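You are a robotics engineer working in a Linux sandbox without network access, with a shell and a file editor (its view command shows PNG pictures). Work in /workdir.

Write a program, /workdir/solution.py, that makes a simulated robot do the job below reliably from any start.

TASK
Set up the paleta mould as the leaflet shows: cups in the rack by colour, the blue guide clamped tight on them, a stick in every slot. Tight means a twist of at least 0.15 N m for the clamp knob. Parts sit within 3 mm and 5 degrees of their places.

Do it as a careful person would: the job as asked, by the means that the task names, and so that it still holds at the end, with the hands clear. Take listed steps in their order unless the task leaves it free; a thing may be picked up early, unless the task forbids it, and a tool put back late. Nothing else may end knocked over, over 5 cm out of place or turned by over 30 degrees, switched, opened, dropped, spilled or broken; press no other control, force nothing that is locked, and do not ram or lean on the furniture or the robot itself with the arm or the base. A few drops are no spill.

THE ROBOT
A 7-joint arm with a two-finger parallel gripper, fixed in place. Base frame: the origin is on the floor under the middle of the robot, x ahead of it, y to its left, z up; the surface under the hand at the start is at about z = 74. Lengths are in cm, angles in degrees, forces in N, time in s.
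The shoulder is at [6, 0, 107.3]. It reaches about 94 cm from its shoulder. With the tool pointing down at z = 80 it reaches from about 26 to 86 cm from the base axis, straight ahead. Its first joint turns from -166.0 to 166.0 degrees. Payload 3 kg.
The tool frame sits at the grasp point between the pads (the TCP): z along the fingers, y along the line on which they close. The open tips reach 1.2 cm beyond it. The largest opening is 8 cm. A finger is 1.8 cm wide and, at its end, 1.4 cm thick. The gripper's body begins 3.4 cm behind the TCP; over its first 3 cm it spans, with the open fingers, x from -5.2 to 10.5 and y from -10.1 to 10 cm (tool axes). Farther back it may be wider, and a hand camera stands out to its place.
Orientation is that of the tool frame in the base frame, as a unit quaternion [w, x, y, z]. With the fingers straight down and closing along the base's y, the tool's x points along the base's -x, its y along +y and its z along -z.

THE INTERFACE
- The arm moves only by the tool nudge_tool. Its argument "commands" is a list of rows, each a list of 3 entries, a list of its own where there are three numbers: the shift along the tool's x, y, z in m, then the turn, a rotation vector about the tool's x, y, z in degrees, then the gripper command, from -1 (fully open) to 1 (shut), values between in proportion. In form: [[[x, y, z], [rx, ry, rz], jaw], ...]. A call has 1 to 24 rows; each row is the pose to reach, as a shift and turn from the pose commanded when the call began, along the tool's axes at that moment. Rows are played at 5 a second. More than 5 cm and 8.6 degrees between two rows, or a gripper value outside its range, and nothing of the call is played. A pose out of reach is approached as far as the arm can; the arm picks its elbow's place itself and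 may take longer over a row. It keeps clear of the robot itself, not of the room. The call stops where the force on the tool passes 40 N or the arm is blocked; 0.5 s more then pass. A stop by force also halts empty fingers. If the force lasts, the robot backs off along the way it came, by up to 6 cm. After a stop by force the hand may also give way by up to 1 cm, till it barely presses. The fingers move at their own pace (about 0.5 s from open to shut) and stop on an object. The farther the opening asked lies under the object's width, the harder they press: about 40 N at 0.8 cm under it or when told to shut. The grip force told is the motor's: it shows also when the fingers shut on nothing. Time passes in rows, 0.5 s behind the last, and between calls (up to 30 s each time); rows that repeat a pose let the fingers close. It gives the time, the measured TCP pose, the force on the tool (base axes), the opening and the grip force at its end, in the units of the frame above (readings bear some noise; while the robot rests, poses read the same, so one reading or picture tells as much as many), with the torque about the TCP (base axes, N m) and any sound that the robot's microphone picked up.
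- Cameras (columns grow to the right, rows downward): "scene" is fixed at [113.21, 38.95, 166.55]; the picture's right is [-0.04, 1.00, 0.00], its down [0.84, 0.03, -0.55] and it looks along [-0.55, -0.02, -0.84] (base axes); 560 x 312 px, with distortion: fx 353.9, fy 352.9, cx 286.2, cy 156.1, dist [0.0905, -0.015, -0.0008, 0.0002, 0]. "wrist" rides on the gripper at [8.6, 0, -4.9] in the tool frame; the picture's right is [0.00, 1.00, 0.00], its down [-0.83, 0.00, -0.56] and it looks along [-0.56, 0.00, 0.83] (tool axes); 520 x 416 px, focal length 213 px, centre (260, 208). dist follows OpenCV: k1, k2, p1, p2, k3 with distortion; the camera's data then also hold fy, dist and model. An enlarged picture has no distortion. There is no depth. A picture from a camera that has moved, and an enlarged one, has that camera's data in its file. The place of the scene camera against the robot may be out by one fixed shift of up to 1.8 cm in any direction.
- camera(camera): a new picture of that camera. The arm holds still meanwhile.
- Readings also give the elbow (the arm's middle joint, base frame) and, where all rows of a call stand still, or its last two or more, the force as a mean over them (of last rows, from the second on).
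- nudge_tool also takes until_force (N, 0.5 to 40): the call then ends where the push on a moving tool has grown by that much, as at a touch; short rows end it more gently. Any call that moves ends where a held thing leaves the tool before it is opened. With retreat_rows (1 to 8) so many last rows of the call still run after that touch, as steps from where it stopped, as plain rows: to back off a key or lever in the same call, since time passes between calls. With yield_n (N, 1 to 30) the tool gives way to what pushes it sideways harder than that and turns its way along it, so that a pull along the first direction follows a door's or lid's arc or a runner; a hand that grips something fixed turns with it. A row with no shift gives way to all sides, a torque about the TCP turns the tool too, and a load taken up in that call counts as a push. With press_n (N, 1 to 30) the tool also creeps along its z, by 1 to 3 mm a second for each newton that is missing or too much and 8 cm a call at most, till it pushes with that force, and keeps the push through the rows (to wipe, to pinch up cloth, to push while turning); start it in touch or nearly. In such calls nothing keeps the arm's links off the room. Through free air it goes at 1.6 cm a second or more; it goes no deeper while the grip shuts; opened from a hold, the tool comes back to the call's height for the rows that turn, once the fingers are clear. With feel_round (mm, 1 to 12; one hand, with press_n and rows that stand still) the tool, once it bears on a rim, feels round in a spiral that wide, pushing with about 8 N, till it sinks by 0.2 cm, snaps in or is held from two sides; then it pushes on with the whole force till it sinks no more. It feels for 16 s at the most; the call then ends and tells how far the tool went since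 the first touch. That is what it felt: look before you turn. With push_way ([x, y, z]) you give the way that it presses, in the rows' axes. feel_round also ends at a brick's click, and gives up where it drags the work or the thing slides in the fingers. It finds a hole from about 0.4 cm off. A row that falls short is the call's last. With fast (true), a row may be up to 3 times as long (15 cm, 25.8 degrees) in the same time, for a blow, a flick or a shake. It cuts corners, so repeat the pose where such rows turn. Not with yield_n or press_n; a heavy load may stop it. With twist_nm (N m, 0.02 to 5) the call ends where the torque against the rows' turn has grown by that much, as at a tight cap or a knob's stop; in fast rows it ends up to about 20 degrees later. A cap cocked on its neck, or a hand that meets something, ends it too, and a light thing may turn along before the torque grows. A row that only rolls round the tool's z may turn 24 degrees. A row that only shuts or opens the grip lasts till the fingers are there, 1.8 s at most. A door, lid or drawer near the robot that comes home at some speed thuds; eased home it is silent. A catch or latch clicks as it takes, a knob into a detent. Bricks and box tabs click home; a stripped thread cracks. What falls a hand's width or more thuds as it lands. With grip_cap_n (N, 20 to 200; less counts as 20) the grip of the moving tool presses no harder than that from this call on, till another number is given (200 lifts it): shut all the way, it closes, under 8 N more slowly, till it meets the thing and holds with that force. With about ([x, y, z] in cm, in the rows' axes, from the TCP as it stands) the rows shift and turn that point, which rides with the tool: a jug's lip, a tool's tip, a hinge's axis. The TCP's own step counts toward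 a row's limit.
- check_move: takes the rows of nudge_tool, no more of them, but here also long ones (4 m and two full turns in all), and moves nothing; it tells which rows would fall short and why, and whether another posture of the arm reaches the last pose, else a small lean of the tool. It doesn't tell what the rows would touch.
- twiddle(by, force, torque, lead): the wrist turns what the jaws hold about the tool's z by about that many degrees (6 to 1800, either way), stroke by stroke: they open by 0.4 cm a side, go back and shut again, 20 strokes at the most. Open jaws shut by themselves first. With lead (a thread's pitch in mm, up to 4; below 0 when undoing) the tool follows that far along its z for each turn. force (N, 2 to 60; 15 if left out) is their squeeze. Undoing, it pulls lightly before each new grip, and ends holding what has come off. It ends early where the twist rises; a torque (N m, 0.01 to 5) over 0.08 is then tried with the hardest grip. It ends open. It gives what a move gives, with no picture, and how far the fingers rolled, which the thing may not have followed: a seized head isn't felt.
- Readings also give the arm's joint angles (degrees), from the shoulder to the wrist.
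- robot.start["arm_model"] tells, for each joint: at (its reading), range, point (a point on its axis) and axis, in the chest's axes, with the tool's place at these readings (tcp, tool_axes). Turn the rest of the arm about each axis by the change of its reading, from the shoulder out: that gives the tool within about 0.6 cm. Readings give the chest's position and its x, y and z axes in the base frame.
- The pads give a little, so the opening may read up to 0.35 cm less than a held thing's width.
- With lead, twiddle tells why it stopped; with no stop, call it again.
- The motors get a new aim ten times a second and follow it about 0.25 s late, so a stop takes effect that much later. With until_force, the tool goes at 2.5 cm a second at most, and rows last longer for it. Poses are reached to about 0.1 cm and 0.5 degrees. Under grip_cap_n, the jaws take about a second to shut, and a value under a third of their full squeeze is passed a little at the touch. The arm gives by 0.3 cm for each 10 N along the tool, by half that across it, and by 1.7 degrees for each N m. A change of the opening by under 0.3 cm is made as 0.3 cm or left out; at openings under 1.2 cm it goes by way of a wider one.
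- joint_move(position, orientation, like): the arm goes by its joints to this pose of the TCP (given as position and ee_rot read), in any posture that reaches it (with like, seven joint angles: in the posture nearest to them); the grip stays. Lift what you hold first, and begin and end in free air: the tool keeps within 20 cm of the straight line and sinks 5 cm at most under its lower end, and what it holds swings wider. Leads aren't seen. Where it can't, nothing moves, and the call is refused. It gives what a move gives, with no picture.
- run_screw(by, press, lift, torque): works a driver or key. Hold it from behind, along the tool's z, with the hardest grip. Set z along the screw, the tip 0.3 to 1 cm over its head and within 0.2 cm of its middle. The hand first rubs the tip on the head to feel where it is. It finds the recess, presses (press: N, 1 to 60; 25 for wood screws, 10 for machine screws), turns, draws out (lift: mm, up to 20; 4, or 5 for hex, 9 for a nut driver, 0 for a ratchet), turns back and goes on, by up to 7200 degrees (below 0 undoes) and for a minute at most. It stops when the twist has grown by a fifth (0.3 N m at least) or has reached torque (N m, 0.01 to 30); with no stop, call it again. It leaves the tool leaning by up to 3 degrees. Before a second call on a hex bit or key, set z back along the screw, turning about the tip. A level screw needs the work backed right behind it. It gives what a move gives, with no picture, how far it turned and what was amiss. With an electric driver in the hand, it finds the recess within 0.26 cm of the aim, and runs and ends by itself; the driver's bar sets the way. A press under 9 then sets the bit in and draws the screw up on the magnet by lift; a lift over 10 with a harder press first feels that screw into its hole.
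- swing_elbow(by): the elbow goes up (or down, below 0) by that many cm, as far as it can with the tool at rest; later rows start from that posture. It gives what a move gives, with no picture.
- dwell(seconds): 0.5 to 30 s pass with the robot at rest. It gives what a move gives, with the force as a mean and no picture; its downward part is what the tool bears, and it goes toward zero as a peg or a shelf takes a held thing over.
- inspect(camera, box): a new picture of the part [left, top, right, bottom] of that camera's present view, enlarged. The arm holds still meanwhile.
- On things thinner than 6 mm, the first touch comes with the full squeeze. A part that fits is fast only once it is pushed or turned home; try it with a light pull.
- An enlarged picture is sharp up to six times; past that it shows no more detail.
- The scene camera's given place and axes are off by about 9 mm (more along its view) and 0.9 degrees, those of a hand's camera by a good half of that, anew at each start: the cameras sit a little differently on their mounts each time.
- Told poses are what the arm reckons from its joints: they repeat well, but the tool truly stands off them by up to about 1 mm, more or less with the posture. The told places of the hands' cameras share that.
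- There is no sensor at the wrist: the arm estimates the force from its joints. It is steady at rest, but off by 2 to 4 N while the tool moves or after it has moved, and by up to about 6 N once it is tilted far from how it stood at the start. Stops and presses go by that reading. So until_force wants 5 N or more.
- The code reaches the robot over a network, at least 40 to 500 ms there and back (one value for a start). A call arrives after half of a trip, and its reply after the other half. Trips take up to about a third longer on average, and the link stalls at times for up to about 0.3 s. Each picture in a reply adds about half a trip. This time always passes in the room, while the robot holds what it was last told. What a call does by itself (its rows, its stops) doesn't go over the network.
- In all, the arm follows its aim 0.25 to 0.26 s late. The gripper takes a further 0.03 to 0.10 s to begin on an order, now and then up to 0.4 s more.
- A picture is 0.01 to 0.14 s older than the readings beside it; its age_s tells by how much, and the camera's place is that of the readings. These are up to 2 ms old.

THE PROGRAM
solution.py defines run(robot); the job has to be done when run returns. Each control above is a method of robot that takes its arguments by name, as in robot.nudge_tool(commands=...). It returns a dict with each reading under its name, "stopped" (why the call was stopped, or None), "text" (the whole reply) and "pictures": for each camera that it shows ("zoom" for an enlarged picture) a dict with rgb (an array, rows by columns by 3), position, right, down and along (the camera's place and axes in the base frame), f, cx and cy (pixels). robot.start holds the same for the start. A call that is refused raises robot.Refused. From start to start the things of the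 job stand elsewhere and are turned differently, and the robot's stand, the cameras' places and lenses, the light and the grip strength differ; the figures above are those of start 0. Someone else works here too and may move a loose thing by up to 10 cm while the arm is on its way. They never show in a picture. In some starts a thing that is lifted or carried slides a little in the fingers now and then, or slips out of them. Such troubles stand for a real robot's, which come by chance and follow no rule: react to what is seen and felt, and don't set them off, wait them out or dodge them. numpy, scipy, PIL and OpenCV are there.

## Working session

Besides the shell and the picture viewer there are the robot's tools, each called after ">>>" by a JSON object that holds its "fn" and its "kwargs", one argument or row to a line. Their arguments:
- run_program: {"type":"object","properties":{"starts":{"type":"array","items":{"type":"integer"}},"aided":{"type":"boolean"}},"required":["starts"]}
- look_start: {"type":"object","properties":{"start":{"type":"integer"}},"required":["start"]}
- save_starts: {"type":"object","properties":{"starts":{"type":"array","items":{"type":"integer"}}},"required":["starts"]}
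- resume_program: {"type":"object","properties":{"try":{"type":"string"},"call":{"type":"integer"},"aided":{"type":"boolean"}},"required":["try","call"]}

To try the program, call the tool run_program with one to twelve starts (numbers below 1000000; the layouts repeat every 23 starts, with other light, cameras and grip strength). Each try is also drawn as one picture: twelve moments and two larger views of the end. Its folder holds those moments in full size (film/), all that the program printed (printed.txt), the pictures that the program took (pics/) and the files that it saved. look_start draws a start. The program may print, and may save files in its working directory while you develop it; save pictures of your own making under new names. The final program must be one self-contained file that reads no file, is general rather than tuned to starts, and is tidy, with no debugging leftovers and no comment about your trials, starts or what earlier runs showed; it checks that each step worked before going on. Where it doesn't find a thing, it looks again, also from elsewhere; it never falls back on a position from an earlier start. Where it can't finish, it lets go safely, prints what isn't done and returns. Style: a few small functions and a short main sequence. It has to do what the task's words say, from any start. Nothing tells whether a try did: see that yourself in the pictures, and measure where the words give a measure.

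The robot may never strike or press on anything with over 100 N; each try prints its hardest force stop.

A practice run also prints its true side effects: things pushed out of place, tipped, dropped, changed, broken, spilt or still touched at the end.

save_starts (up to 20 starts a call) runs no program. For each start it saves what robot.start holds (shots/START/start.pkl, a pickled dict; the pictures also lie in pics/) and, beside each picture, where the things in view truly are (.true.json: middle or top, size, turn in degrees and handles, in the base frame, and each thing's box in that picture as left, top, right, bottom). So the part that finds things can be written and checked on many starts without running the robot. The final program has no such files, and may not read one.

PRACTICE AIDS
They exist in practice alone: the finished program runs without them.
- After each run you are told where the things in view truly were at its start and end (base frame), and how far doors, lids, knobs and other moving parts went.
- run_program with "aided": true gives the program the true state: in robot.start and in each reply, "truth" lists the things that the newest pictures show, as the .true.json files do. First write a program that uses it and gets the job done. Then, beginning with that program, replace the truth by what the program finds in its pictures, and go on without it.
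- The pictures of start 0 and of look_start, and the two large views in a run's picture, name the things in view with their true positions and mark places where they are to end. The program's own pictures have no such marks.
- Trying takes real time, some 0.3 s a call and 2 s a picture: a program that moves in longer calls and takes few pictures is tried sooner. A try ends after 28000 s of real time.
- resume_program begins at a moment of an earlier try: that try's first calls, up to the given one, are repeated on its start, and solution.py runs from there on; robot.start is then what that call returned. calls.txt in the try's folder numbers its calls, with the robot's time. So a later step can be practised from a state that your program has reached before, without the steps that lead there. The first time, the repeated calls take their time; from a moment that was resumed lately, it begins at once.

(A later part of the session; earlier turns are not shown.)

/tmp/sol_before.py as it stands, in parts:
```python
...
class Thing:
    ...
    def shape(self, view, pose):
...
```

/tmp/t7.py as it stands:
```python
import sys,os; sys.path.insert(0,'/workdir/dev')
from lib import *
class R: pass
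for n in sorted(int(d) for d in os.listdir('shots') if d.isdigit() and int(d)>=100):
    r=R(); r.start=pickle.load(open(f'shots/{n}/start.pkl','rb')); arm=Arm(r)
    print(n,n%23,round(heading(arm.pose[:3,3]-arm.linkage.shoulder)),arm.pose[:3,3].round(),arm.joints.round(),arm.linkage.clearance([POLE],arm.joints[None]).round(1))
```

```bash
cd /workdir && cat src/j_handle.py; tail -150 runs/058_start1009/calls.txt | awk '{printf "%s %s %s | ", $1,$2,$4}'; ls runs/058_start1009/pics | tail -30
```

```text
# ---------------------------------------------------------------- picking up and setting down

def close_up(bench, thing, view=None):
    """An enlarged picture of a thing from where the hand is."""
    view = view or bench.arm.look()
    pose = bench.arm.pose @ thing.in_hand if thing is bench.held else thing.pose
    return bench.arm.zoom(view, carry(pose, thing.kind.corners), 22)


def check_round(bench, thing):
    """Looks at a thing and its neighbours once more, and fails if one of them has moved."""
    view = bench.arm.look()
    for other in bench.all(CUP) + bench.all(KNOB):
        if not other.done and other is not thing and other.pose is not None and np.linalg.norm(other.middle - thing.middle) < 16:
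            score = agreement([view], other, other.pose)
            if score is not None and score < 0.3 and not bench.hidden(view, other):
                note('BYSTANDER', other.name, score)
                other.astray = True
    close = close_up(bench, thing, view)
    score, pose = settle([close], thing, thing.pose, (0.7, 0.7, 0.03, 0, 0, 10))
    keep('hovers', close)
    note('hover', thing.name, round(score, 2), pz(inv(thing.pose) @ pose))
    if score > thing.kind.least + 0.15:
        thing.pose = pose
    elif score < thing.kind.least - 0.2 or apart(pose, thing.pose) > 0.5:
        thing.astray = True
    if any(other.astray for other in bench.things):
        raise Trouble("something has moved")


def holding(bench):
    return bench.held is not None and bench.arm.width > max(bench.hold.width - 1.2, bench.hold.width / 3)


def check_load(bench):
    """Measures how the held thing sits in the fingers."""
    arm, thing = bench.arm, bench.held
    if not holding(bench):
        raise Trouble(f"the {thing.name} is not in the hand")
    if thing.kind is STICK:
        return
    view, fits, pads = close_up(bench, thing), [], level(arm.pose[:3, 3], heading(arm.pose[:3, 1]) - 90)
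    slips = ((0, 0, 0.3), (0, 0, 0.7), (0.9, 0, 0.7), (0, 12, 0.7), (0, -12, 0.7), (1.8, 0, 0.7), (0, 28, 0.7), (0, -28, 0.7))
    for sideways, (slide, swing, reach) in itertools.product((0.5 * (thing.kind is GUIDE), 0.5), slips):
        guess = shift(z=-slide) @ arm.pose @ turn(y=swing) @ thing.in_hand
        pose, share = fit([view], guess, thing.shape, (sideways, 0.03, 0.5, 1, 6, 1), (reach, 0.35, 0.22, 0.15, 0.1), inv(guess) @ pads)
        fits.append((share - 0.2 * sideways, agreement([view], thing, pose) or 0.0, pose))
        share, score, pose = max(fits, key=lambda found: found[0] + 0.4 * found[1])
        if len(fits) > 1 and score > thing.kind.least and share > 0.4:
            break
    keep('loads', view)
    note('load', thing.name, score, share, pz(inv(arm.pose) @ pose @ inv(thing.in_hand)), arm.width)
    if score < thing.kind.least - 0.15:
        raise Trouble(f"the {thing.name} sits askew in the hand")
    thing.in_hand = inv(arm.pose) @ pose


def height_over(thing, tool):
    """How far the tool has to rise for its fingertips to be well over the thing."""
    return max(carry(thing.pose, thing.kind.corners)[:, 2].max() - tool[2, 3], 0) + 3.5


def descend(arm, tool, force, beyond=0.12):
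    """Goes straight down to a pose and a little beyond, slowly at the end, till a touch; gives how far short it ended."""
    start, near = shift(z=max(arm.pose[2, 3] - tool[2, 3] - 0.3, 0.5)) @ tool, shift(z=0.5) @ tool
    arm.line(start)
    way = between(start, near, 0.3) + between(near, shift(z=-beyond) @ tool, 0.11)
    stop = arm.follow(way + way[-1:], until_force=force)
    note('lower', bool(stop), pz(inv(tool) @ arm.pose), arm.force)
    return arm.pose[2, 3] - tool[2, 3]


def pick_up(bench, thing, step):
    arm, hold = bench.arm, step.hold
    thing.pose = step.tool @ inv(hold.pose)
    arm.jaws(hold.width + 2 * MARGIN)
    bench.travel(shift(z=height_over(thing, step.tool)) @ step.tool, step.swing)
    if thing.kind is not STICK:
        check_round(bench, thing)
    tool, thing.sure = thing.pose @ hold.pose, False
    if step.swing:
        arm.pose_elbow(bench.dodge([tool], step.swing), 2)
    room = arm.linkage.clearance(bench.obstacles(thing), arm.linkage.solve([tool], arm.joints[2])[0])[0]
    note('links', arm.joints, room)
    if room < 0.7:
        raise Trouble(f"the arm has no room at the {thing.name}")
    if descend(arm, tool, 8, 0.3) > 0.5 if hold.drop else descend(arm, tool, 12, 0) > 0.4:
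        raise Trouble(f"the fingers met something at the {thing.name}")
    arm.jaws(0, grip_cap_n=thing.kind.grip)
    note('grip', arm.width, pz(inv(tool) @ arm.pose), arm.joints)
    bench.held, bench.hold = thing, hold
    thing.in_hand = inv(shift(z=arm.pose[2, 3] - tool[2, 3]) @ tool) @ thing.pose
    if not holding(bench) or arm.width > hold.width + 0.8:
        bench.held = None
        raise Trouble(f"the {thing.name} was missed")
    arm.rise(3.5, 1.0)
    check_load(bench)


def bring_over(bench, pose, height):
    """Carries the held thing to a height over the pose and measures the hold there; gives the like pose it chose."""
    pose = easiest(bench, [pose], height)
    if pose is None:
        raise Trouble(f"the {bench.held.name} sits badly in the hand")
    bench.travel(shift(z=height) @ pose @ inv(bench.held.in_hand))
    check_load(bench)
    return pose


def lower(bench, pose, force=9):
    """Lowers the held thing straight onto a pose; gives how far short it ended."""
    short = descend(bench.arm, pose @ inv(bench.held.in_hand), force)
    if not holding(bench):
        raise Trouble(f"the {bench.held.name} slipped out")
    return short


def let_go(bench):
    arm, thing = bench.arm, bench.held
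    thing.pose, bench.held = arm.pose @ thing.in_hand, None
    arm.jaws(arm.width + 2 * MARGIN + 0.1)
    arm.rise(height_over(thing, arm.pose), 2.0)


def set_down(bench, pose):
    thing = bench.held
    pose = bring_over(bench, pose, 3)
    lower(bench, pose)
    let_go(bench)
    score, thing.pose = settle([close_up(bench, thing)], thing, pose, (0.7, 0.7, 0.03, 0, 0, 10))
    note('down', round(score, 2), pz(inv(pose) @ thing.pose))
    thing.sure = thing.kind is CUP and score > 0.85


def put_aside(bench):
    """Sets the held thing down on a free spot, in whatever way it can."""
    thing = bench.held
    pose = easiest(bench, stops_for(bench, thing, high=False))
    if pose is None:
        spot = free_spot(bench, thing)
        pose = downward(spot, bench.bearing(spot)) @ thing.in_hand
        pose = shift(z=max(spot[2] - carry(pose, thing.kind.corners)[:, 2].min(), 1.4)) @ pose
    bench.travel(shift(z=4) @ pose @ inv(thing.in_hand))
    lower(bench, shift(z=-0.5) @ pose)
    let_go(bench)


def recover(bench):
    """Frees the hand after a step that went wrong."""
    arm, thing = bench.arm, bench.held
    if holding(bench):
        try:
            put_aside(bench)
        except Trouble:
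            if holding(bench):
                raise
    if bench.held:
        thing.pose, thing.astray, bench.held = arm.pose @ thing.in_hand, True, None
        thing.pose = shift(z=min(ground(bench.obstacles(thing), thing.middle) + 2 - thing.middle[2], 0)) @ thing.pose
        for other in bench.all(CUP) + bench.all(KNOB):
            other.sure = False
    elif arm.opening < 1:
        arm.jaws(arm.width + 2 * MARGIN)
    if arm.pose[2, 3] < BOARD_HEIGHT + 16:
        arm.rise(4)


def sits(bench, thing, seat):
    """Whether a thing is home in that seat."""
    offset, middle = inv(bench.rack @ seat) @ thing.pose, thing.seated.kind.middle
    miss = carry(offset, middle) - middle
    return np.abs(miss).max() < 0.4 and miss[2] < 0.2 and angle(offset[:3, 2], Z) < 5


def seats_for(bench, thing):
    """The free seats in which a thing belongs."""
    return [seat for seat in bench.free_seats(thing)
            if thing.kind is not CUP or seat[1, 3] == COLUMNS[COLOURS.index(thing.material)]]


def persist(attempt, bench, *arguments, patience=25):
    """Repeats an attempt till it reports success, and frees the hand after each mishap."""
    for _ in range(80):
        try:
            if attempt(bench, *arguments):
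                return
        except (Trouble, bench.arm.robot.Refused) as trouble:
            note('TROUBLE', trouble, pz(inv(bench.rack) @ bench.arm.pose), bench.arm.width)
            patience -= 9 if isinstance(trouble, Lost) else 1
            if patience < 0:
                raise
            bench.snags.append(bench.aim)
            recover(bench)
    raise Trouble("a step did not come to its end")


def next_of(bench, things):
    """The thing that is easiest to bring to its seat; a fallen stick goes first, unless standing ones are in its way."""
    def cost(thing):
        if thing.lost:
            return 99
        step = plan(bench, thing, seats_for(bench, thing), direct=not thing.fallen)
        return (step.cost if step else 50) - 99 * (thing.fallen and (step is not None or thing.middle[2] > BOARD_HEIGHT + BLOCK_TOP))
    return things[0] if len(things) == 1 else min(things, key=cost)


def drag(bench, stick):
    """Slides a stick into the open under the shut fingertips."""
    arm, found = bench.arm, plan_drag(bench, stick)
    stick.sure = False
    if found is None:
        raise Trouble("a stick is out of reach")
    tool, travel = found
    note('DRAG', pz(inv(bench.rack) @ stick.pose), pz(inv(bench.rack) @ tool), travel @ bench.rack[:3, :3])
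    arm.jaws(0)
    bench.travel(shift(z=height_over(stick, tool)) @ tool)
    descend(arm, tool, 6, 0.4)
    arm.line(shift(*travel) @ arm.pose, 0.8, press_n=8, push_way=(-arm.pose[2, :3]).tolist())
    stick.pose = shift(*travel) @ stick.pose
    arm.rise(4)


def install(bench, things, put_in):
    """Takes one of the things one step toward its seat; True once all are seen to be home."""
    take_stock(bench)
    if all(thing.done for thing in things):
        return True
    thing = next_of(bench, [thing for thing in things if not thing.done])
    take_stock(bench, thing)
    seats = seats_for(bench, thing)
    thing.seat = next((seat for seat in seats if sits(bench, thing, seat)), None)
    if thing.done:
        return False
    step = plan(bench, thing, seats) or (None if thing.kind is STICK else plan_fetch(bench, thing))
    if step is None and thing.kind is STICK:
        drag(bench, thing)
        return False
    if step is None:
        thing.sure = False
        raise Trouble(f"the {thing.name} is out of reach")
    note('plan', thing.name, round(step.cost, 2), pz(inv(bench.rack) @ thing.pose), 'hold', pz(step.hold.pose), step.hold.width, 'stop', step.stop is None or pz(inv(bench.rack) @ step.stop))
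    for other in things:
        other.sure &= not other.fallen
    pick_up(bench, thing, step)
    if step.seat is not None:
        put_in(bench, step.seat)
    elif step.stop is not None:
        set_down(bench, step.stop)
    else:
        put_aside(bench)
    return False


def rake(bench, thing, limit):
    """Pushes a far thing to a better place with a cup, and puts the cup back; False where no push would help."""
    arm, cup = bench.arm, next_of(bench, [cup for cup in bench.all(CUP) if cup is not thing])
    take_stock(bench, cup)
    home, found = cup.pose, plan_rake(bench, thing, cup, limit)
    if found is None:
        return False
    step, travel = found
    note('RAKE', thing.name, step.cost, pz(inv(bench.board) @ thing.pose), pz(inv(bench.board) @ step.stop), travel @ bench.board[:3, :3])
    pick_up(bench, cup, step)
    thing.sure = False
    if lower(bench, bring_over(bench, step.stop, 4)) > 0.5:
        raise Trouble(f"the cup met something at the {thing.name}")
    arm.line(shift(*travel) @ arm.pose, 0.4, until_force=7)
    thing.pose = shift(*travel) @ thing.pose
    arm.rise(4)
    check_load(bench)
    set_down(bench, home)
    return True


def bring_near(bench, thing):
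    """Takes a far thing one step nearer; True once it can be got at when its turn comes, or nothing more helps."""
    take_stock(bench, thing)
    proper = plan(at_its_turn(bench, thing), thing, seats_for(bench, thing))
    if bench.reach(thing) < 70 or proper and (thing.kind is CUP or bench.reach(thing) < 82):
        return True
    now, later = fetch_costs(bench, thing)
    note('FAR', thing.name, pz(inv(bench.board) @ thing.pose), now, later, proper and proper.cost)
    if not proper and min(now, later) > 3.3 and rake(bench, thing, min(now, later) - 0.6):
        return False
    if now >= (2 if proper else later + 1):
        return True
    pick_up(bench, thing, plan_fetch(bench, thing))
    put_aside(bench)
    return False
734 1564.8 inspect | 735 1566.3 nudge_tool | 736 1566.6 camera | 737 1567.0 inspect | 738 1568.4 nudge_tool | 739 1574.0 nudge_tool | 740 1577.7 nudge_tool | 741 1579.3 nudge_tool | 742 1580.7 nudge_tool | 743 1581.0 camera | 744 1581.4 inspect | 745 1585.5 nudge_tool | 746 1587.2 nudge_tool | 747 1588.5 joint_move | 748 1589.8 nudge_tool | 749 1594.0 nudge_tool | 750 1595.4 nudge_tool | 751 1597.2 nudge_tool | 752 1599.2 nudge_tool | 753 1602.3 nudge_tool | 754 1603.6 joint_move | 755 1604.8 nudge_tool | 756 1605.1 camera | 757 1605.6 camera | 758 1606.0 inspect | 759 1607.4 nudge_tool | 760 1607.7 camera | 761 1608.2 inspect | 762 1609.6 nudge_tool | 763 1615.2 nudge_tool | 764 1618.8 nudge_tool | 765 1620.7 nudge_tool | 766 1622.1 nudge_tool | 767 1622.4 camera | 768 1622.9 inspect | 769 1626.0 nudge_tool | 770 1629.6 nudge_tool | 771 1630.8 nudge_tool | 772 1635.0 nudge_tool | 773 1636.6 nudge_tool | 774 1638.4 nudge_tool | 775 1640.4 nudge_tool | 776 1643.0 nudge_tool | 777 1644.2 nudge_tool | 778 1644.5 camera | 779 1645.0 camera | 780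 1645.5 inspect | 781 1646.8 nudge_tool | 782 1647.1 camera | 783 1647.6 inspect | 784 1649.0 nudge_tool | 785 1654.6 nudge_tool | 786 1658.1 nudge_tool | 787 1659.8 nudge_tool | 788 1661.2 nudge_tool | 789 1661.5 camera | 790 1661.9 inspect | 791 1664.5 nudge_tool | 792 1667.0 nudge_tool | 793 1668.2 nudge_tool | 794 1672.3 nudge_tool | 795 1673.9 nudge_tool | 796 1675.7 nudge_tool | 797 1677.7 nudge_tool | 798 1680.1 nudge_tool | 799 1681.4 nudge_tool | 800 1681.7 camera | 801 1682.1 camera | 802 1682.6 inspect | 803 1684.0 nudge_tool | 804 1684.3 camera | 805 1684.8 inspect | 806 1686.2 nudge_tool | 807 1691.8 nudge_tool | 808 1695.4 nudge_tool | 809 1697.0 nudge_tool | 810 1698.4 nudge_tool | 811 1698.7 camera | 812 1699.2 inspect | 813 1701.5 nudge_tool | 814 1703.7 nudge_tool | 815 1705.0 nudge_tool | 816 1709.0 nudge_tool | 817 1710.6 nudge_tool | 818 1712.5 nudge_tool | 819 1714.5 nudge_tool | 820 1717.1 nudge_tool | 821 1718.6 joint_move | 822 1719.8 nudge_tool | 823 1720.1 camera | 824 1720.6 camera | 825 1721.0 inspect | 826 1722.4 nudge_tool | 827 1722.8 camera | 828 1723.2 inspect | 829 1724.6 nudge_tool | 830 1726.3 nudge_tool | 831 1727.5 nudge_tool | 832 1727.8 camera | 833 1728.2 inspect | 834 1729.6 nudge_tool | 835 1729.9 camera | 836 1730.3 inspect | 837 1731.7 nudge_tool | 838 1737.3 nudge_tool | 839 1740.9 nudge_tool | 840 1742.5 nudge_tool | 841 1744.0 nudge_tool | 842 1744.2 camera | 843 1744.7 inspect | 844 1746.4 nudge_tool | 845 1749.5 nudge_tool | 846 1750.8 joint_move | 847 1752.0 nudge_tool | 848 1756.2 nudge_tool | 849 1757.8 nudge_tool | 850 1759.6 nudge_tool | 851 1761.6 nudge_tool | 852 1764.4 nudge_tool | 853 1765.7 joint_move | 854 1766.9 nudge_tool | 855 1767.2 camera | 856 1767.7 camera | 857 1768.1 inspect | 858 1769.5 nudge_tool |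 859 1769.8 camera | 860 1770.2 inspect | 861 1771.6 nudge_tool | 862 1772.0 camera | 863 1772.4 inspect | 864 1773.8 nudge_tool | 865 1779.4 nudge_tool | 866 1783.0 nudge_tool | 867 1785.0 nudge_tool | 868 1786.5 nudge_tool | 869 1786.8 camera | 870 1787.2 inspect | 871 1793.2 nudge_tool | 872 1794.6 joint_move | 873 1796.6 nudge_tool | 874 1797.7 nudge_tool | 875 1798.0 camera | 876 1798.5 inspect | 877 1804.4 nudge_tool | 878 1805.5 joint_move | 879 1807.2 nudge_tool | 880 1808.3 nudge_tool | 881 1808.6 camera | 882 1809.0 inspect | 883 1810.6 nudge_tool | 901_wrist.json
901_wrist.png
902_zoom.json
902_zoom.png
914_wrist.json
914_wrist.png
915_wrist.json
915_wrist.png
916_zoom.json
916_zoom.png
918_wrist.json
918_wrist.png
919_zoom.json
919_zoom.png
921_wrist.json
921_wrist.png
922_zoom.json
922_zoom.png
928_wrist.json
928_wrist.png
929_zoom.json
929_zoom.png
934_wrist.json
934_wrist.png
935_zoom.json
935_zoom.png
940_wrist.json
940_wrist.png
941_zoom.json
941_zoom.png
```

```bash
cd /workdir && cat src/f_things.py; cat dev/mk; cat dev/final; ls dev
```

```text
# ---------------------------------------------------------------- loose parts

Hold = namedtuple("Hold", "pose width cost final drop", defaults=(False, 0.0))


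class Kind:
    """A kind of part: its convex bodies, the ways it can lie, its seats in the rack and how many sides look alike.

    Least is the score at which it counts as seen, grip the force to hold it, hover the height from which it is lowered.
    """

    def __init__(self, name, bodies, rests, seats, sides, cell, least, grip=0, hover=0.0, marks=None):
        self.name, self.bodies, self.seats, self.sides, self.marks = name, bodies, seats, sides, marks
        self.least, self.grip, self.hover, self.holds = least, grip, hover, []
        self.likes = [turn(z=360 * k / sides) for k in range(sides)]
        self.boxes = [(corners.min(0), corners.max(0)) for corners, _ in bodies]
        self.corners = np.concatenate([corners for corners, _ in bodies])
        self.low, self.high = self.corners.min(0), self.corners.max(0)
        self.middle = (self.low + self.high) / 2
        self.faces = ConvexHull(self.corners).equations
        points = self.middle + grid(*[np.arange(-k, k + 1) * cell for k in ((self.high - self.middle) / cell + 2).astype(int)]).reshape(-1, 3)
        depth = self.depth(points)
        deep = depth > min(0.2, depth.max() / 2)
        self.inside, self.shell = points[deep], points[(depth < -0.4) & (depth > -0.4 - cell)]
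        self.balls = np.concatenate([np.column_stack([points, depth])[deep][::2], np.pad(self.corners[::2], ((0, 0), (0, 1)))])
        self.rests = [shift(*-carry(rest, self.middle)[:2], -carry(rest, self.corners)[:, 2].min()) @ rest for rest in rests]

    def depth(self, points):
        """How far inside the part the points lie."""
        return -(points @ self.faces[:, :3].T + self.faces[:, 3]).max(-1)

    def add_holds(self, yaw, width, heights, tilts, backs, cost=0.0, final=False):
        """Ways to grip across a width: tilted from the part's axis, and drawn back toward the fingertips."""
        hand = hand_balls(width + 2 * MARGIN)
        for height, tilt, back in itertools.product(heights, tilts, backs):
            for tilt in {tilt, -tilt}:
                pose = downward((0, 0, height), yaw, tilt) @ shift(z=-back)
                bite = max(self.depth(carry(pose, (0, 0, z))) - 0.4 * z for z in (0.2, 0.6, 1.0))
                if bite > 0 and clearance([box(np.eye(4), *corners) for corners in self.boxes], [pose], hand)[0] > 0.25:
                    self.holds.append(Hold(pose, width, cost + 0.2 * back + ramp(bite, 0.6, 0), final))


def lolly(start):
    """The corners of a stick from that far above its lower end."""
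    corners = carry(shift(z=STICK_LENGTH / 2) @ turn(y=90), prism(STICK_LENGTH / 2, 0.5, 0.5, -0.1, 0.1))
    return np.maximum(corners, (-1, -1, start))


def low_holds(yaw, width, ground):
    """Pinches of a lying stick, fingertips on the ground; it is let go well over the guide and slides home."""
    for height, tilt, level_ in itertools.product((1.0, 3.0, 5.0, 7.0, 8.7, 10.4), (42, 50, 58, 66, 90), (13.2, 17.0)):
        final = tilt < 70 and level_ - height < 7.3
        if final or level_ < 14:
            yield Hold(downward((*ground, height), yaw, tilt) @ shift(*-FINGERTIP), width,
                       abs(tilt - 50) / 40 + abs(height - 9) / 8 + level_ / 13, final, level_ - height)


CUP = Kind("cup", [(np.concatenate([ring(0.93, 2.25, 0, 0.3), ring(1.23, 2.55, 8.8, 0.4)]), None)],
           [turn(), turn(y=91.8), turn(x=91.8), turn(x=180)], [shift(x, y, CUP_SEAT) for x, y in PLACES],
           sides=2, cell=0.8, least=0.7, grip=20, hover=10.0, marks=loop(ring(1.1, 2.4, 8.8, 0.25)))
CUP.add_holds(90, 2.5, (7.8, 7.2), (0, 12, 24), (0, 0.6), final=True)
CUP.add_holds(90, 2.5, (7.8, 7.2), (35, 45, 55, 65), (0, 0.6))
CUP.add_holds(0, 5.1, (7.8, 7.2), (0, 12, 24, 35, 45, 55, 65), (0, 0.6), 0.2)
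CUP.add_holds(90, 2.4, (2.0, 4.4, 6.5), (60, 75, 90, 105, 120, 135), (0.6, 1.5, 2.1), 0.2)
CUP.add_holds(0, 4.9, (2.0, 4.4, 6.5), (60, 75, 90, 105, 120, 135), (0.3, 0.7), 0.2)
KNOB = Kind("knob", [(lathe((1.3, 0.65), (1.42, 0.85), (1.42, 1.9), (1.25, 2.1)), "black"), (lathe((0.9, 0), (0.9, 0.65)), "brass")],
            [turn(), turn(y=90), turn(x=180), turn(y=58.5)], [shift(0, y, THREAD_START) for y in STUDS],
            sides=24, cell=0.5, least=0.55, grip=200, hover=2.5)
KNOB.add_holds(0, 2.8, (1.4,), (0,), (0.25,), final=True)
KNOB.add_holds(0, 2.8, (1.4,), (15, 28, 40, 48), (0.25, 0.6), 0.3, final=True)
KNOB.add_holds(0, 2.8, (1.4,), (48, 62, 75, 90, 105, 118, 132, 140, 152, 180), (0.25, 0.6, 1.0), 0.3)
GUIDE = Kind("guide", [(prism(3.4, 15.3, 0.05, -GUIDE_THICK, 0), None), (prism(0.55, 2.2, 0.2, 0, 2.2), None)],
             [turn()], [shift(z=GUIDE_TOP)], sides=1, cell=1.0, least=0.5, grip=200, hover=13.0,
             marks=np.concatenate([loop(ring(0.385, 0.385, 0, 0.385, 10) + dot) for dot in DOTS]))
GUIDE.add_holds(0, 4.4, (1.5,), (0, 12, 24), (0,), final=True)
GUIDE.add_holds(180, 4.4, (1.5,), (0, 12, 24), (0,), final=True)
STICK = Kind("stick", [(lolly(0), None)], [turn(y=90)], [shift(x, y, STICK_SEAT) for x, y in PLACES],
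             sides=2, cell=0.5, least=0.6, grip=40, hover=GUIDE_TOP - STICK_SEAT + 2)
STICK.likes += [like @ shift(z=STICK_LENGTH) @ turn(x=180) for like in STICK.likes]
STICK.holds += [Hold(downward((0, y, STICK_LENGTH - 0.3), 90, tilt), 0.2, abs(y), True) for y in (0, 0.3, -0.3) for tilt in (0, 14, -14)]
STICK.holds += [Hold(downward((0, 0, STICK_LENGTH - 0.4), yaw, tilt), width, 2.0, True, 1.0)
                for yaw, width in ((0, 1.0), (90, 0.2)) for tilt in (0, 14, 28, -14, -28)]
STICK.holds += [*low_holds(0, 1.0, (0.1, 0)), *low_holds(90, 0.2, (0, 0.4))]
STUB = Kind("stick", [(lolly(GUIDE_TOP - STICK_SEAT), None)], [], [], sides=2, cell=0.5, least=0.5)


class Thing:
    """One loose part: where it is thought to be, and its seat in the rack once it is there."""

    def __init__(self, kind, material, pose=None):
        self.kind, self.material, self.pose = kind, material, pose
        self.name = f"{material} cup" if kind is CUP else kind.name
        self.in_hand = self.seat = None
        self.sure = self.astray = self.lost = False
        self.searches = 0

    @property
    def done(self):
        return self.seat is not None

    @property
    def fallen(self):
        return self.kind is STICK and self.pose[2, 2] < 0.99

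    @property
    def middle(self):
        return carry(self.pose, self.kind.middle)

    @property
    def seated(self):
        """What shows of it in its seat."""
        return Thing(STUB, self.material) if self.kind is STICK else self

    def bodies(self, view, pose):
        """Its bodies with their materials, the farthest from the camera first."""
        eye = carry(inv(pose), view.pose[:3, 3])
        return sorted([(corners, material or self.material) for corners, material in self.kind.bodies],
                      key=lambda body: -np.linalg.norm(body[0].mean(0) - eye))

    def shape(self, view, pose):
        edges = [(silhouette(view, pose, corners), material) for corners, material in self.bodies(view, pose)]
        if self.kind is KNOB:
            (far, material), (near, _) = edges
            edges[0] = far[beyond(view.project(carry(pose, near[:, 0])), view.project(carry(pose, far.mean(1)))) > 0], material
        if self.kind.marks is not None and angle(carry(inv(pose), view.pose[:3, 3]) - self.kind.marks[0, 0], Z) < 75:
            edges.append((self.kind.marks, "dark"))
        return edges


def beyond(corners, pixels):
    """How far the pixels lie outside the convex hull of the corners."""
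    sides = ConvexHull(corners, qhull_options="QJ").equations
    return (pixels @ sides[:, :2].T + sides[:, 2]).max(1)


def ground(boxes, points):
    """The height of the highest level top under each point."""
    height = np.zeros(points.shape[:-1])
    for pose, half in boxes:
        over = (np.abs((points - pose[:3, 3]) @ pose[:3, :2]) < half[:2]).all(-1)
        height = np.where(over & (pose[2, 2] > 0.99), np.maximum(height, pose[2, 3] + half[2]), height)
    return height


def evidence(view, material, points):
    """How much the picture shows the material at the points, and where no other cup is in the way."""
    value = view.sample(view.tint(material), points)
    return value, view.sees(points) & (view.sample(view.tint("cup"), points) - value < 0.5)


def agreement(views, thing, pose):
    """From 0 to 1, how well the thing's image at the pose covers its colours; None where no view can tell."""
    middle, span = carry(pose, thing.kind.middle), np.linalg.norm(thing.kind.high - thing.kind.middle) + 1
    shared = total = 0.0
    for view in views:
        across = unit(np.cross(middle - view.pose[:3, 3], view.pose[:3, 1]))
        down = unit(np.cross(middle - view.pose[:3, 3], across))
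        points = middle + grid(*[np.linspace(-span, span, 70)] * 2).reshape(-1, 2) @ [across, down]
        pixels, drawn, near = view.project(points), np.full(len(points), -1), False
        bodies = thing.bodies(view, pose)
        for i, (corners, _) in enumerate(bodies):
            outside = beyond(view.project(carry(pose, corners)), pixels) / view.scale(middle)
            drawn, near = np.where(outside < 0, i, drawn), near | (outside < 0.6)
        open_ = near & evidence(view, thing.material, points)[1]
        if open_.sum() > 0.3 * near.sum():
            for i, (_, material) in enumerate(bodies):
                value, mask = view.sample(view.tint(material), points[open_]), drawn[open_] == i
                shared, total = shared + 2 * value[mask].sum(), total + value.sum() + mask.sum()
    return shared / total if total else None


def settle(views, thing, pose, spread, reaches=(0.8, 0.5, 0.3, 0.2, 0.12)):
    """Fits a thing to the pictures, with the spread along level axes (x along a lying thing); gives a score and the pose.

    Shadows have a knob's colour, so a knob also has to show its edges.
    """
    about = inv(pose) @ level(carry(pose, thing.kind.middle), heading(pose[:3, 2]))
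    pose, share = fit(views, pose, thing.shape, spread, reaches, about)
    crisp = 0.4 + 0.6 * ramp(share, 0.15, 0.32) if thing.kind is KNOB else 1.0
    return crisp * (agreement(views, thing, pose) or 0.0), pose


def search_guide(views, guide, near, half):
    """Scores and poses for the ways the guide could lie within half of near."""
    fits = []
    for height in (-0.4, 0.8, 2.0, 3.8, 7.0, GUIDE_TOP, 12.3):
        pose, score = spot(views, "blue", shift(z=BOARD_HEIGHT + height - near[2, 3]) @ near, (6.8, 30.6), half + 17, np.arange(-90, 90, 3))
        if score > 0.12:
            score, pose = settle(views, guide, pose, (0.6, 0.6, 0.8, 5, 5, 5), (1.0, 0.8, 0.5, 0.3, 0.2, 0.12))
            fits.append(((score + fit(views, pose, fixed(GUIDE.marks, "dark"), [0.01] * 6, [0.12])[1]) / 2, pose))
    return fits


def carve(views, material, space, floor, others):
    """For each point of space, how surely all views show the material there."""
    shown, seen = np.zeros((2, *space.shape[:-1]))
    for view in views:
        value, open_ = evidence(view, material, space)
        shown, seen = shown + value * open_, seen + open_
    filled = (shown / np.maximum(seen, 2)) ** 3 * (space[..., 2] > floor[..., None])
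    busy = filled > 0.05
    filled[busy] *= distance_to(others, space[busy]) > 0.5
    return filled


def lay_out(kind, rest, filled, corner, spots):
    """For each yaw of a part that rests so, how well it fills the carved space at the best spot, and that pose; the best first."""
    ways = []
    for yaw in np.arange(0, 360 / kind.sides if abs(rest[2, 2]) > 0.9 else 360, 30):
        scores = 0
        for points, sign in ((kind.inside, 1), (kind.shell[::3], -1)):
            cells = np.round((spots[:, None] + carry(turn(z=yaw) @ rest, points) - corner) / CELL).astype(int)
            scores = scores + sign * filled[tuple(np.moveaxis(np.clip(cells, 0, np.array(filled.shape) - 1), -1, 0))].mean(-1)
        ways.append((scores.max(), level(spots[scores.argmax()], yaw) @ rest))
    return sorted(ways, key=lambda way: -way[0])


def search(views, thing, floors, others, middle, half):
    """Scores and poses for the best ways a thing could rest within half of the middle."""
    corner = np.array([*middle[:2] - half, BOARD_HEIGHT - TABLE_DROP - CELL / 2])
    flat = corner + grid(*[np.arange(0, 2 * half, CELL)] * 2, [0.0])[:, :, 0]
    floor = ground(floors, flat)
    space = flat[:, :, None] + np.arange(0, 14, CELL)[:, None] * Z
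    filled = carve(views, thing.material, space, floor, others) * (floor > 0)[..., None]
    heap = (filled * (space[..., 2] < floor[..., None] + thing.kind.high.max() + 0.5)).sum(2)
    heap = cv2.GaussianBlur(heap, (0, 0), 2) - cv2.GaussianBlur(heap, (0, 0), 7)
    peaks, guesses = np.argwhere((heap == cv2.dilate(heap, np.ones((9, 9)))) & (heap > 0.1)), []
    for peak, rest in itertools.product(peaks[np.argsort(-heap[tuple(peaks.T)])[:10]], thing.kind.rests):
        cells = tuple(np.clip(peak + grid(*[np.arange(-5, 6)] * 2).reshape(-1, 2), 0, len(flat) - 1).T)
        ways = lay_out(thing.kind, rest, filled, corner, np.column_stack([flat[cells][:, :2], floor[cells]]))
        guesses += [(score * 0.9 ** rank, pose) for rank, (score, pose) in enumerate(ways)]
    guesses.sort(key=lambda guess: -guess[0])
    fits = [settle(views, thing, pose, (1, 1, 0.05, 0, 0, 20)) for score, pose in guesses[:24] if score > 0.25 * guesses[0][0]]
    fits = sorted([(score - 0.03 * (0.1 < abs(pose[2, 2]) < 0.9), pose) for score, pose in fits], key=lambda found: -found[0])
    leaning = [settle(views, thing, pose, (1, 1, 1, 20, 20, 20), (1.2, 1.2, 0.8, 0.8, 0.5, 0.3, 0.2, 0.12)) for _, pose in fits[:4]]
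    return fits + [(score - 0.06, pose) for score, pose in leaning]
#!/bin/sh
# usage: mk job [checkpoint file]
cd /workdir && cat src/[a-y]_*.py dev/dbg.py dev/$1.py > solution.py
if [ -n "$2" ]; then echo "BLOB = '$(base64 -w0 $2)'" >> solution.py; python3 -c "import pickle;print('call',pickle.load(open('$2','rb'))['n'])"; fi
python3 -c "import solution"
#!/bin/sh
cd /workdir && cat src/[a-z]_*.py | grep -vE '^\s*(note|keep|checkpoint)\(' > solution.py && python3 -c "import solution" && grep -nE 'LOG|pz\(|checkpoint|keep\(' solution.py; wc solution.py
ba0.py
ba1.py
c0.npy
col.py
dbg.py
ed.py
ends.py
ev.sh
final
g1.py
g2.py
g3.py
geo.py
lib.py
loadset.py
m.py
mk
mont.py
o1.py
o10.py
o11.py
o12.py
o13.py
o14.py
o15.py
o16.py
o17.py
o18.py
o19.py
o2.py
o20.py
o21.py
o22.py
o23.py
o24.py
o25.py
o26.py
o27.py
o28.py
o3.py
o30.py
o31.py
o32.py
o33.py
o34.py
o35.py
o36.py
o37.py
o38.py
o39.py
o4.py
o40.py
o41.py
o42.py
o43.py
o44.py
o45.py
o46.py
o47.py
o48.py
o49.py
o5.py
o50.py
o51.py
o52.py
o53.py
o54.py
o55.py
o6.py
o7.py
o8.py
o9.py
pm.py
sh.sh
shots.py
st.py
stickposes.pkl
t1.py
t10.py
t11.py
t12.py
t13.py
t14.py
t15.py
t2.py
t3.py
t4.py
t5.py
t6.py
t7.py
t8.py
t9.py
tab.py
```

```bash
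cd /workdir && python3 - <<'E'
import cv2,numpy as np
a=cv2.imread('runs/058_start1009/pics/935_zoom.png'); b=cv2.imread('runs/058_start1009/pics/941_zoom.png')
print(a.shape,b.shape)
h=max(a.shape[0],b.shape[0])
f=lambda i: np.pad(i,((0,h-i.shape[0]),(0,0),(0,0)))
im=np.hstack([f(a),f(b)])
cv2.imwrite('v/a.png',cv2.resize(im,None,fx=1.6,fy=1.6,interpolation=cv2.INTER_CUBIC))
E
cat dev/dbg.py dev/t7.py dev/t11.py dev/lib.py
```

```text
(416, 520, 3) (416, 520, 3)


def pz(P): return np.r_[P[:3,3],rotvec(P)].round(2)
OUT, START, LOG, BLOB = [], [], {}, None
def note(*a):
    if OUT:
        print('[%d]' % OUT[1].n, *[round(float(x), 2) if isinstance(x, (float, np.floating)) else x for x in a], file=OUT[0], flush=True)
def keep(name, *views):
    LOG.setdefault(name, []).extend(dict({k: x for k, x in v.__dict__.items() if k not in ('arm', 'tints')}, n=OUT[1].n, held=(B[0].held.kind.name, B[0].held.material, B[0].held.in_hand) if B[0].held else None) for v in views)

ROUTINE = ('stopped', 't', 'position', 'force', 'mean force', 'wrist_torque', 'width', 'grip_force', 'fingers rolled', 'strokes', 'pictures', 'text', 'truth', 'chest', 'elbow', 'joint', 'ee_rot', 'taken', 'stops so far', 'hardest press')
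class Counted:
    def __init__(self, robot): self.r, self.n, self.truth, self.truths, self.joints = robot, 0, None, [(0, robot.start.get('truth') or [])], []
    def __getattr__(self, k):
        f = getattr(self.r, k)
        if not callable(f) or k == 'Refused': return f
        def g(**kw):
            self.n += 1
            r = f(**kw)
            if r.get('truth') and k in ('inspect', 'camera'): self.truth = r['truth']; self.truths.append((self.n, r['truth']))
            if 'joint angles' in r: self.joints.append((self.n, k, r['t'], r['position'], r['joint angles'], r['elbow'], r['width']))
            extra = {x: r[x] for x in r if not x.startswith(ROUTINE) and 'times; it has' not in x and not (k == 'swing_elbow' and 'out of reach' in x)}
            stop = r.get('stopped')
            if extra or (stop and 'as was asked' not in stop and 'twist at' not in stop): note('  !', k, 't=%.1f' % r.get('t', 0), stop and stop[:90], str(extra)[:200], r.get('position'), r.get('joint angles'), r.get('width'))
            return r
        return g

def dump(bench):
    import pickle
    arm = bench.arm
    pickle.dump(dict(LOG, truths=OUT[1].truths, joints=OUT[1].joints, skew=arm.skew, gain=arm.gain, mounts=arm.mounts, rack=bench.rack, board=getattr(bench, 'board', None), leaflet=bench.leaflet, holder=bench.holder,
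                     things=[(t.kind.name, t.material, t.pose, t.done) for t in bench.things]), open('log.pkl', 'wb'))

B = []
def debug_run(robot, job):
    import traceback, time, resource
    np.set_printoptions(suppress=True, linewidth=200, precision=2)
    robot = Counted(robot)
    OUT[:] = [open('out.txt', 'w'), robot]
    START[:] = [robot.start]
    LOG.clear()
    bench = restore(robot, BLOB) if BLOB and robot.start.get('t', 1) > 0 else Bench(robot)
    B[:] = [bench]
    try:
        job(bench)
        note('END cpu', time.process_time(), 'MB', resource.getrusage(resource.RUSAGE_SELF).ru_maxrss // 1024)
    except Exception as e:
        note(traceback.format_exc()[-900:]); checkpoint(bench, 'fail')
        print('EXC', repr(e)[:150])
    finally:
        dump(bench)

def checkpoint(bench, name):
    import pickle
    arm = bench.arm
    pickle.dump(dict(n=OUT[1].n, held=bench.things.index(bench.held) if bench.held else None, start={k: v for k, v in START[0].items() if k != 'pictures'},
                     arm={k: v for k, v in arm.__dict__.items() if k not in ('robot', 'linkage')},
                     bench={k: v for k, v in bench.__dict__.items() if k not in ('arm', 'things', 'views', 'log', 'held', 'hold')},
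                     things=[dict(t.__dict__, kind=t.kind.name) for t in bench.things]), open(name + '.cp', 'wb'))
    note('CHECKPOINT', name)

def restore(robot, blob):
    import pickle, base64
    D = pickle.loads(base64.b64decode(blob))
    START[:] = [D['start']]
    kinds = {k.name: k for k in (CUP, KNOB, GUIDE, STICK)}
    arm = Arm.__new__(Arm); arm.__dict__.update(D['arm']); arm.robot = robot; arm.linkage = Linkage(D['start'])
    bench = Bench.__new__(Bench); bench.aim, bench.snags = arm.pose, []; bench.board = D['bench']['rack']; bench.__dict__.update(D['bench']); bench.arm, bench.held, bench.hold, bench.views = arm, None, None, []
    bench.things = []
    for d in D['things']:
        t = Thing(kinds[d['kind']], d['material']); old = d.pop('done', None); t.__dict__.update(d, kind=kinds[d['kind']]); bench.things.append(t)
        if t.kind is STICK: t.material = 'stick'
        if old: t.seat = min(t.kind.seats, key=lambda s: apart(bench.rack @ s, t.pose))
    robot.n = D['n']
    return bench

def job(bench):
    if not bench.things:
        find_parts(bench)
    if not any(t.done for t in bench.things): gather(bench)
    fill_rack(bench)
    if not bench.things[0].done: fit_guide(bench)
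    if not all(t.done for t in bench.all(KNOB)): clamp_guide(bench)
    set_sticks(bench)
    withdraw(bench)

def run(robot):
    debug_run(robot, job)

_approach = approach
DROPS = {}
def approach(bench, seat, spots=()):
    stick, arm = bench.held, bench.arm
    if stick.kind is STICK and id(stick) not in DROPS:
        DROPS[id(stick)] = 1
        rng = np.random.default_rng(SEED + len(DROPS))
        goal = shift(z=GUIDE_TOP - STICK_SEAT + 4) @ easiest(bench, [bench.rack @ seat]) @ inv(stick.in_hand)
        start = shift(z=goal[2, 3] - arm.pose[2, 3]) @ arm.pose
        way = between(start, goal, 4.0)
        n = int(round(max(rng.uniform(-0.2, 1), 0) * len(way)))
        if n == 0:
            arm.line(shift(*rng.uniform(-1, 1, 2), rng.uniform(1, 8)) @ arm.pose)
            arm.jaws(1.5)
        else:
            arm.line(start)
            steps = [inv(arm.pose) @ p for p in way[:n + 1]]
            rows = [[(s[:3, 3] / 100).tolist(), rotvec(s).tolist(), 1 if i < n - 1 else 0.6] for i, s in enumerate(steps)]
            arm.note(arm.robot.nudge_tool(commands=rows)); arm.opening = 1.6
        arm.width = 0
        raise Trouble('TEST DROP %d/%d' % (n, len(way)))
    return _approach(bench, seat, spots)

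def job(bench):
    set_sticks(bench)
    withdraw(bench)

def run(robot):
    debug_run(robot, job)
SEED = 10
import glob, pickle, json, sys, numpy as np, cv2
np.set_printoptions(suppress=True,linewidth=170,precision=2)
for f in sorted(glob.glob('/workdir/src/[a-y]_*.py')): exec(compile(open(f).read(),f,'exec'))
sys.path.insert(0,'/workdir/dev')
import shots
class Still:
    def __init__(s,n): s.start=shots.start(n)
def true_rack(n):
    o,U,V=shots.board(n); return level(o+[0,0,75.2],heading(V))
def draw(im,view,pose,edges,c=(255,0,255),k=1):
    for e in (view.project(carry(pose,edges))+.5)*k-.5:
        if np.abs(e).max()<5000: cv2.line(im,tuple((e[0]*16).astype(int)),tuple((e[1]*16).astype(int)),c,1,cv2.LINE_AA,4)
def big(view,k=1): return cv2.resize(view.rgb,None,fx=k,fy=k,interpolation=cv2.INTER_CUBIC if k>=1 else cv2.INTER_AREA)
def save(ims,cols,name='a'):
    h=max(i.shape[0] for i in ims); w=max(i.shape[1] for i in ims)
    ims=[np.pad(i,((0,h-i.shape[0]),(0,w-i.shape[1]),(0,0))) for i in ims]
    while len(ims)%cols: ims.append(np.zeros_like(ims[0]))
    cv2.imwrite(f'/workdir/v/{name}.png',np.vstack([np.hstack(ims[i:i+cols]) for i in range(0,len(ims),cols)])[...,::-1])
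def pz(P): return np.r_[P[:3,3],rotvec(P)].round(2)
def note(*a): print(*a)
def load(path):
    L=pickle.load(open(path,'rb'))
    class A: pass
    arm=A(); arm.skew=L['skew']; arm.gain=L['gain']; arm.mounts=L['mounts']
    def mk(d):
        v=View.__new__(View); v.__dict__.update(d); v.arm=arm; v.tints={}; return v
    for k,x in list(L.items()):
        if isinstance(x,list) and x and isinstance(x[0],dict) and 'rgb' in x[0]: L[k]=[mk(d) for d in x]
    L['arm']=arm
    return L
def pics(run,arm,pat='*_wrist'):
    """Views from a try's pics folder (tool pose from the mount)."""
    out=[]
    mount=np.mean(arm.mounts,0); mount[:3,:3]=Rotation.from_matrix(mount[:3,:3]).as_matrix()
    for f in sorted(glob.glob(f'/workdir/runs/{run}/pics/{pat}.json')):
        p=json.load(open(f)); p=p.get('camera',p) if isinstance(p.get('camera'),dict) else p
        p['rgb']=cv2.imread(f[:-4]+'png')[...,::-1].copy()
        arm.pose=camera_pose(p)@inv(mount); arm.width=getattr(arm,'width',2.5)
        v=View(arm,'scene' if 'scene' in f else 'wrist',p); v.name=f.split('/')[-1][:-5]; out.append(v)
    return out
def keep(*a): pass
```

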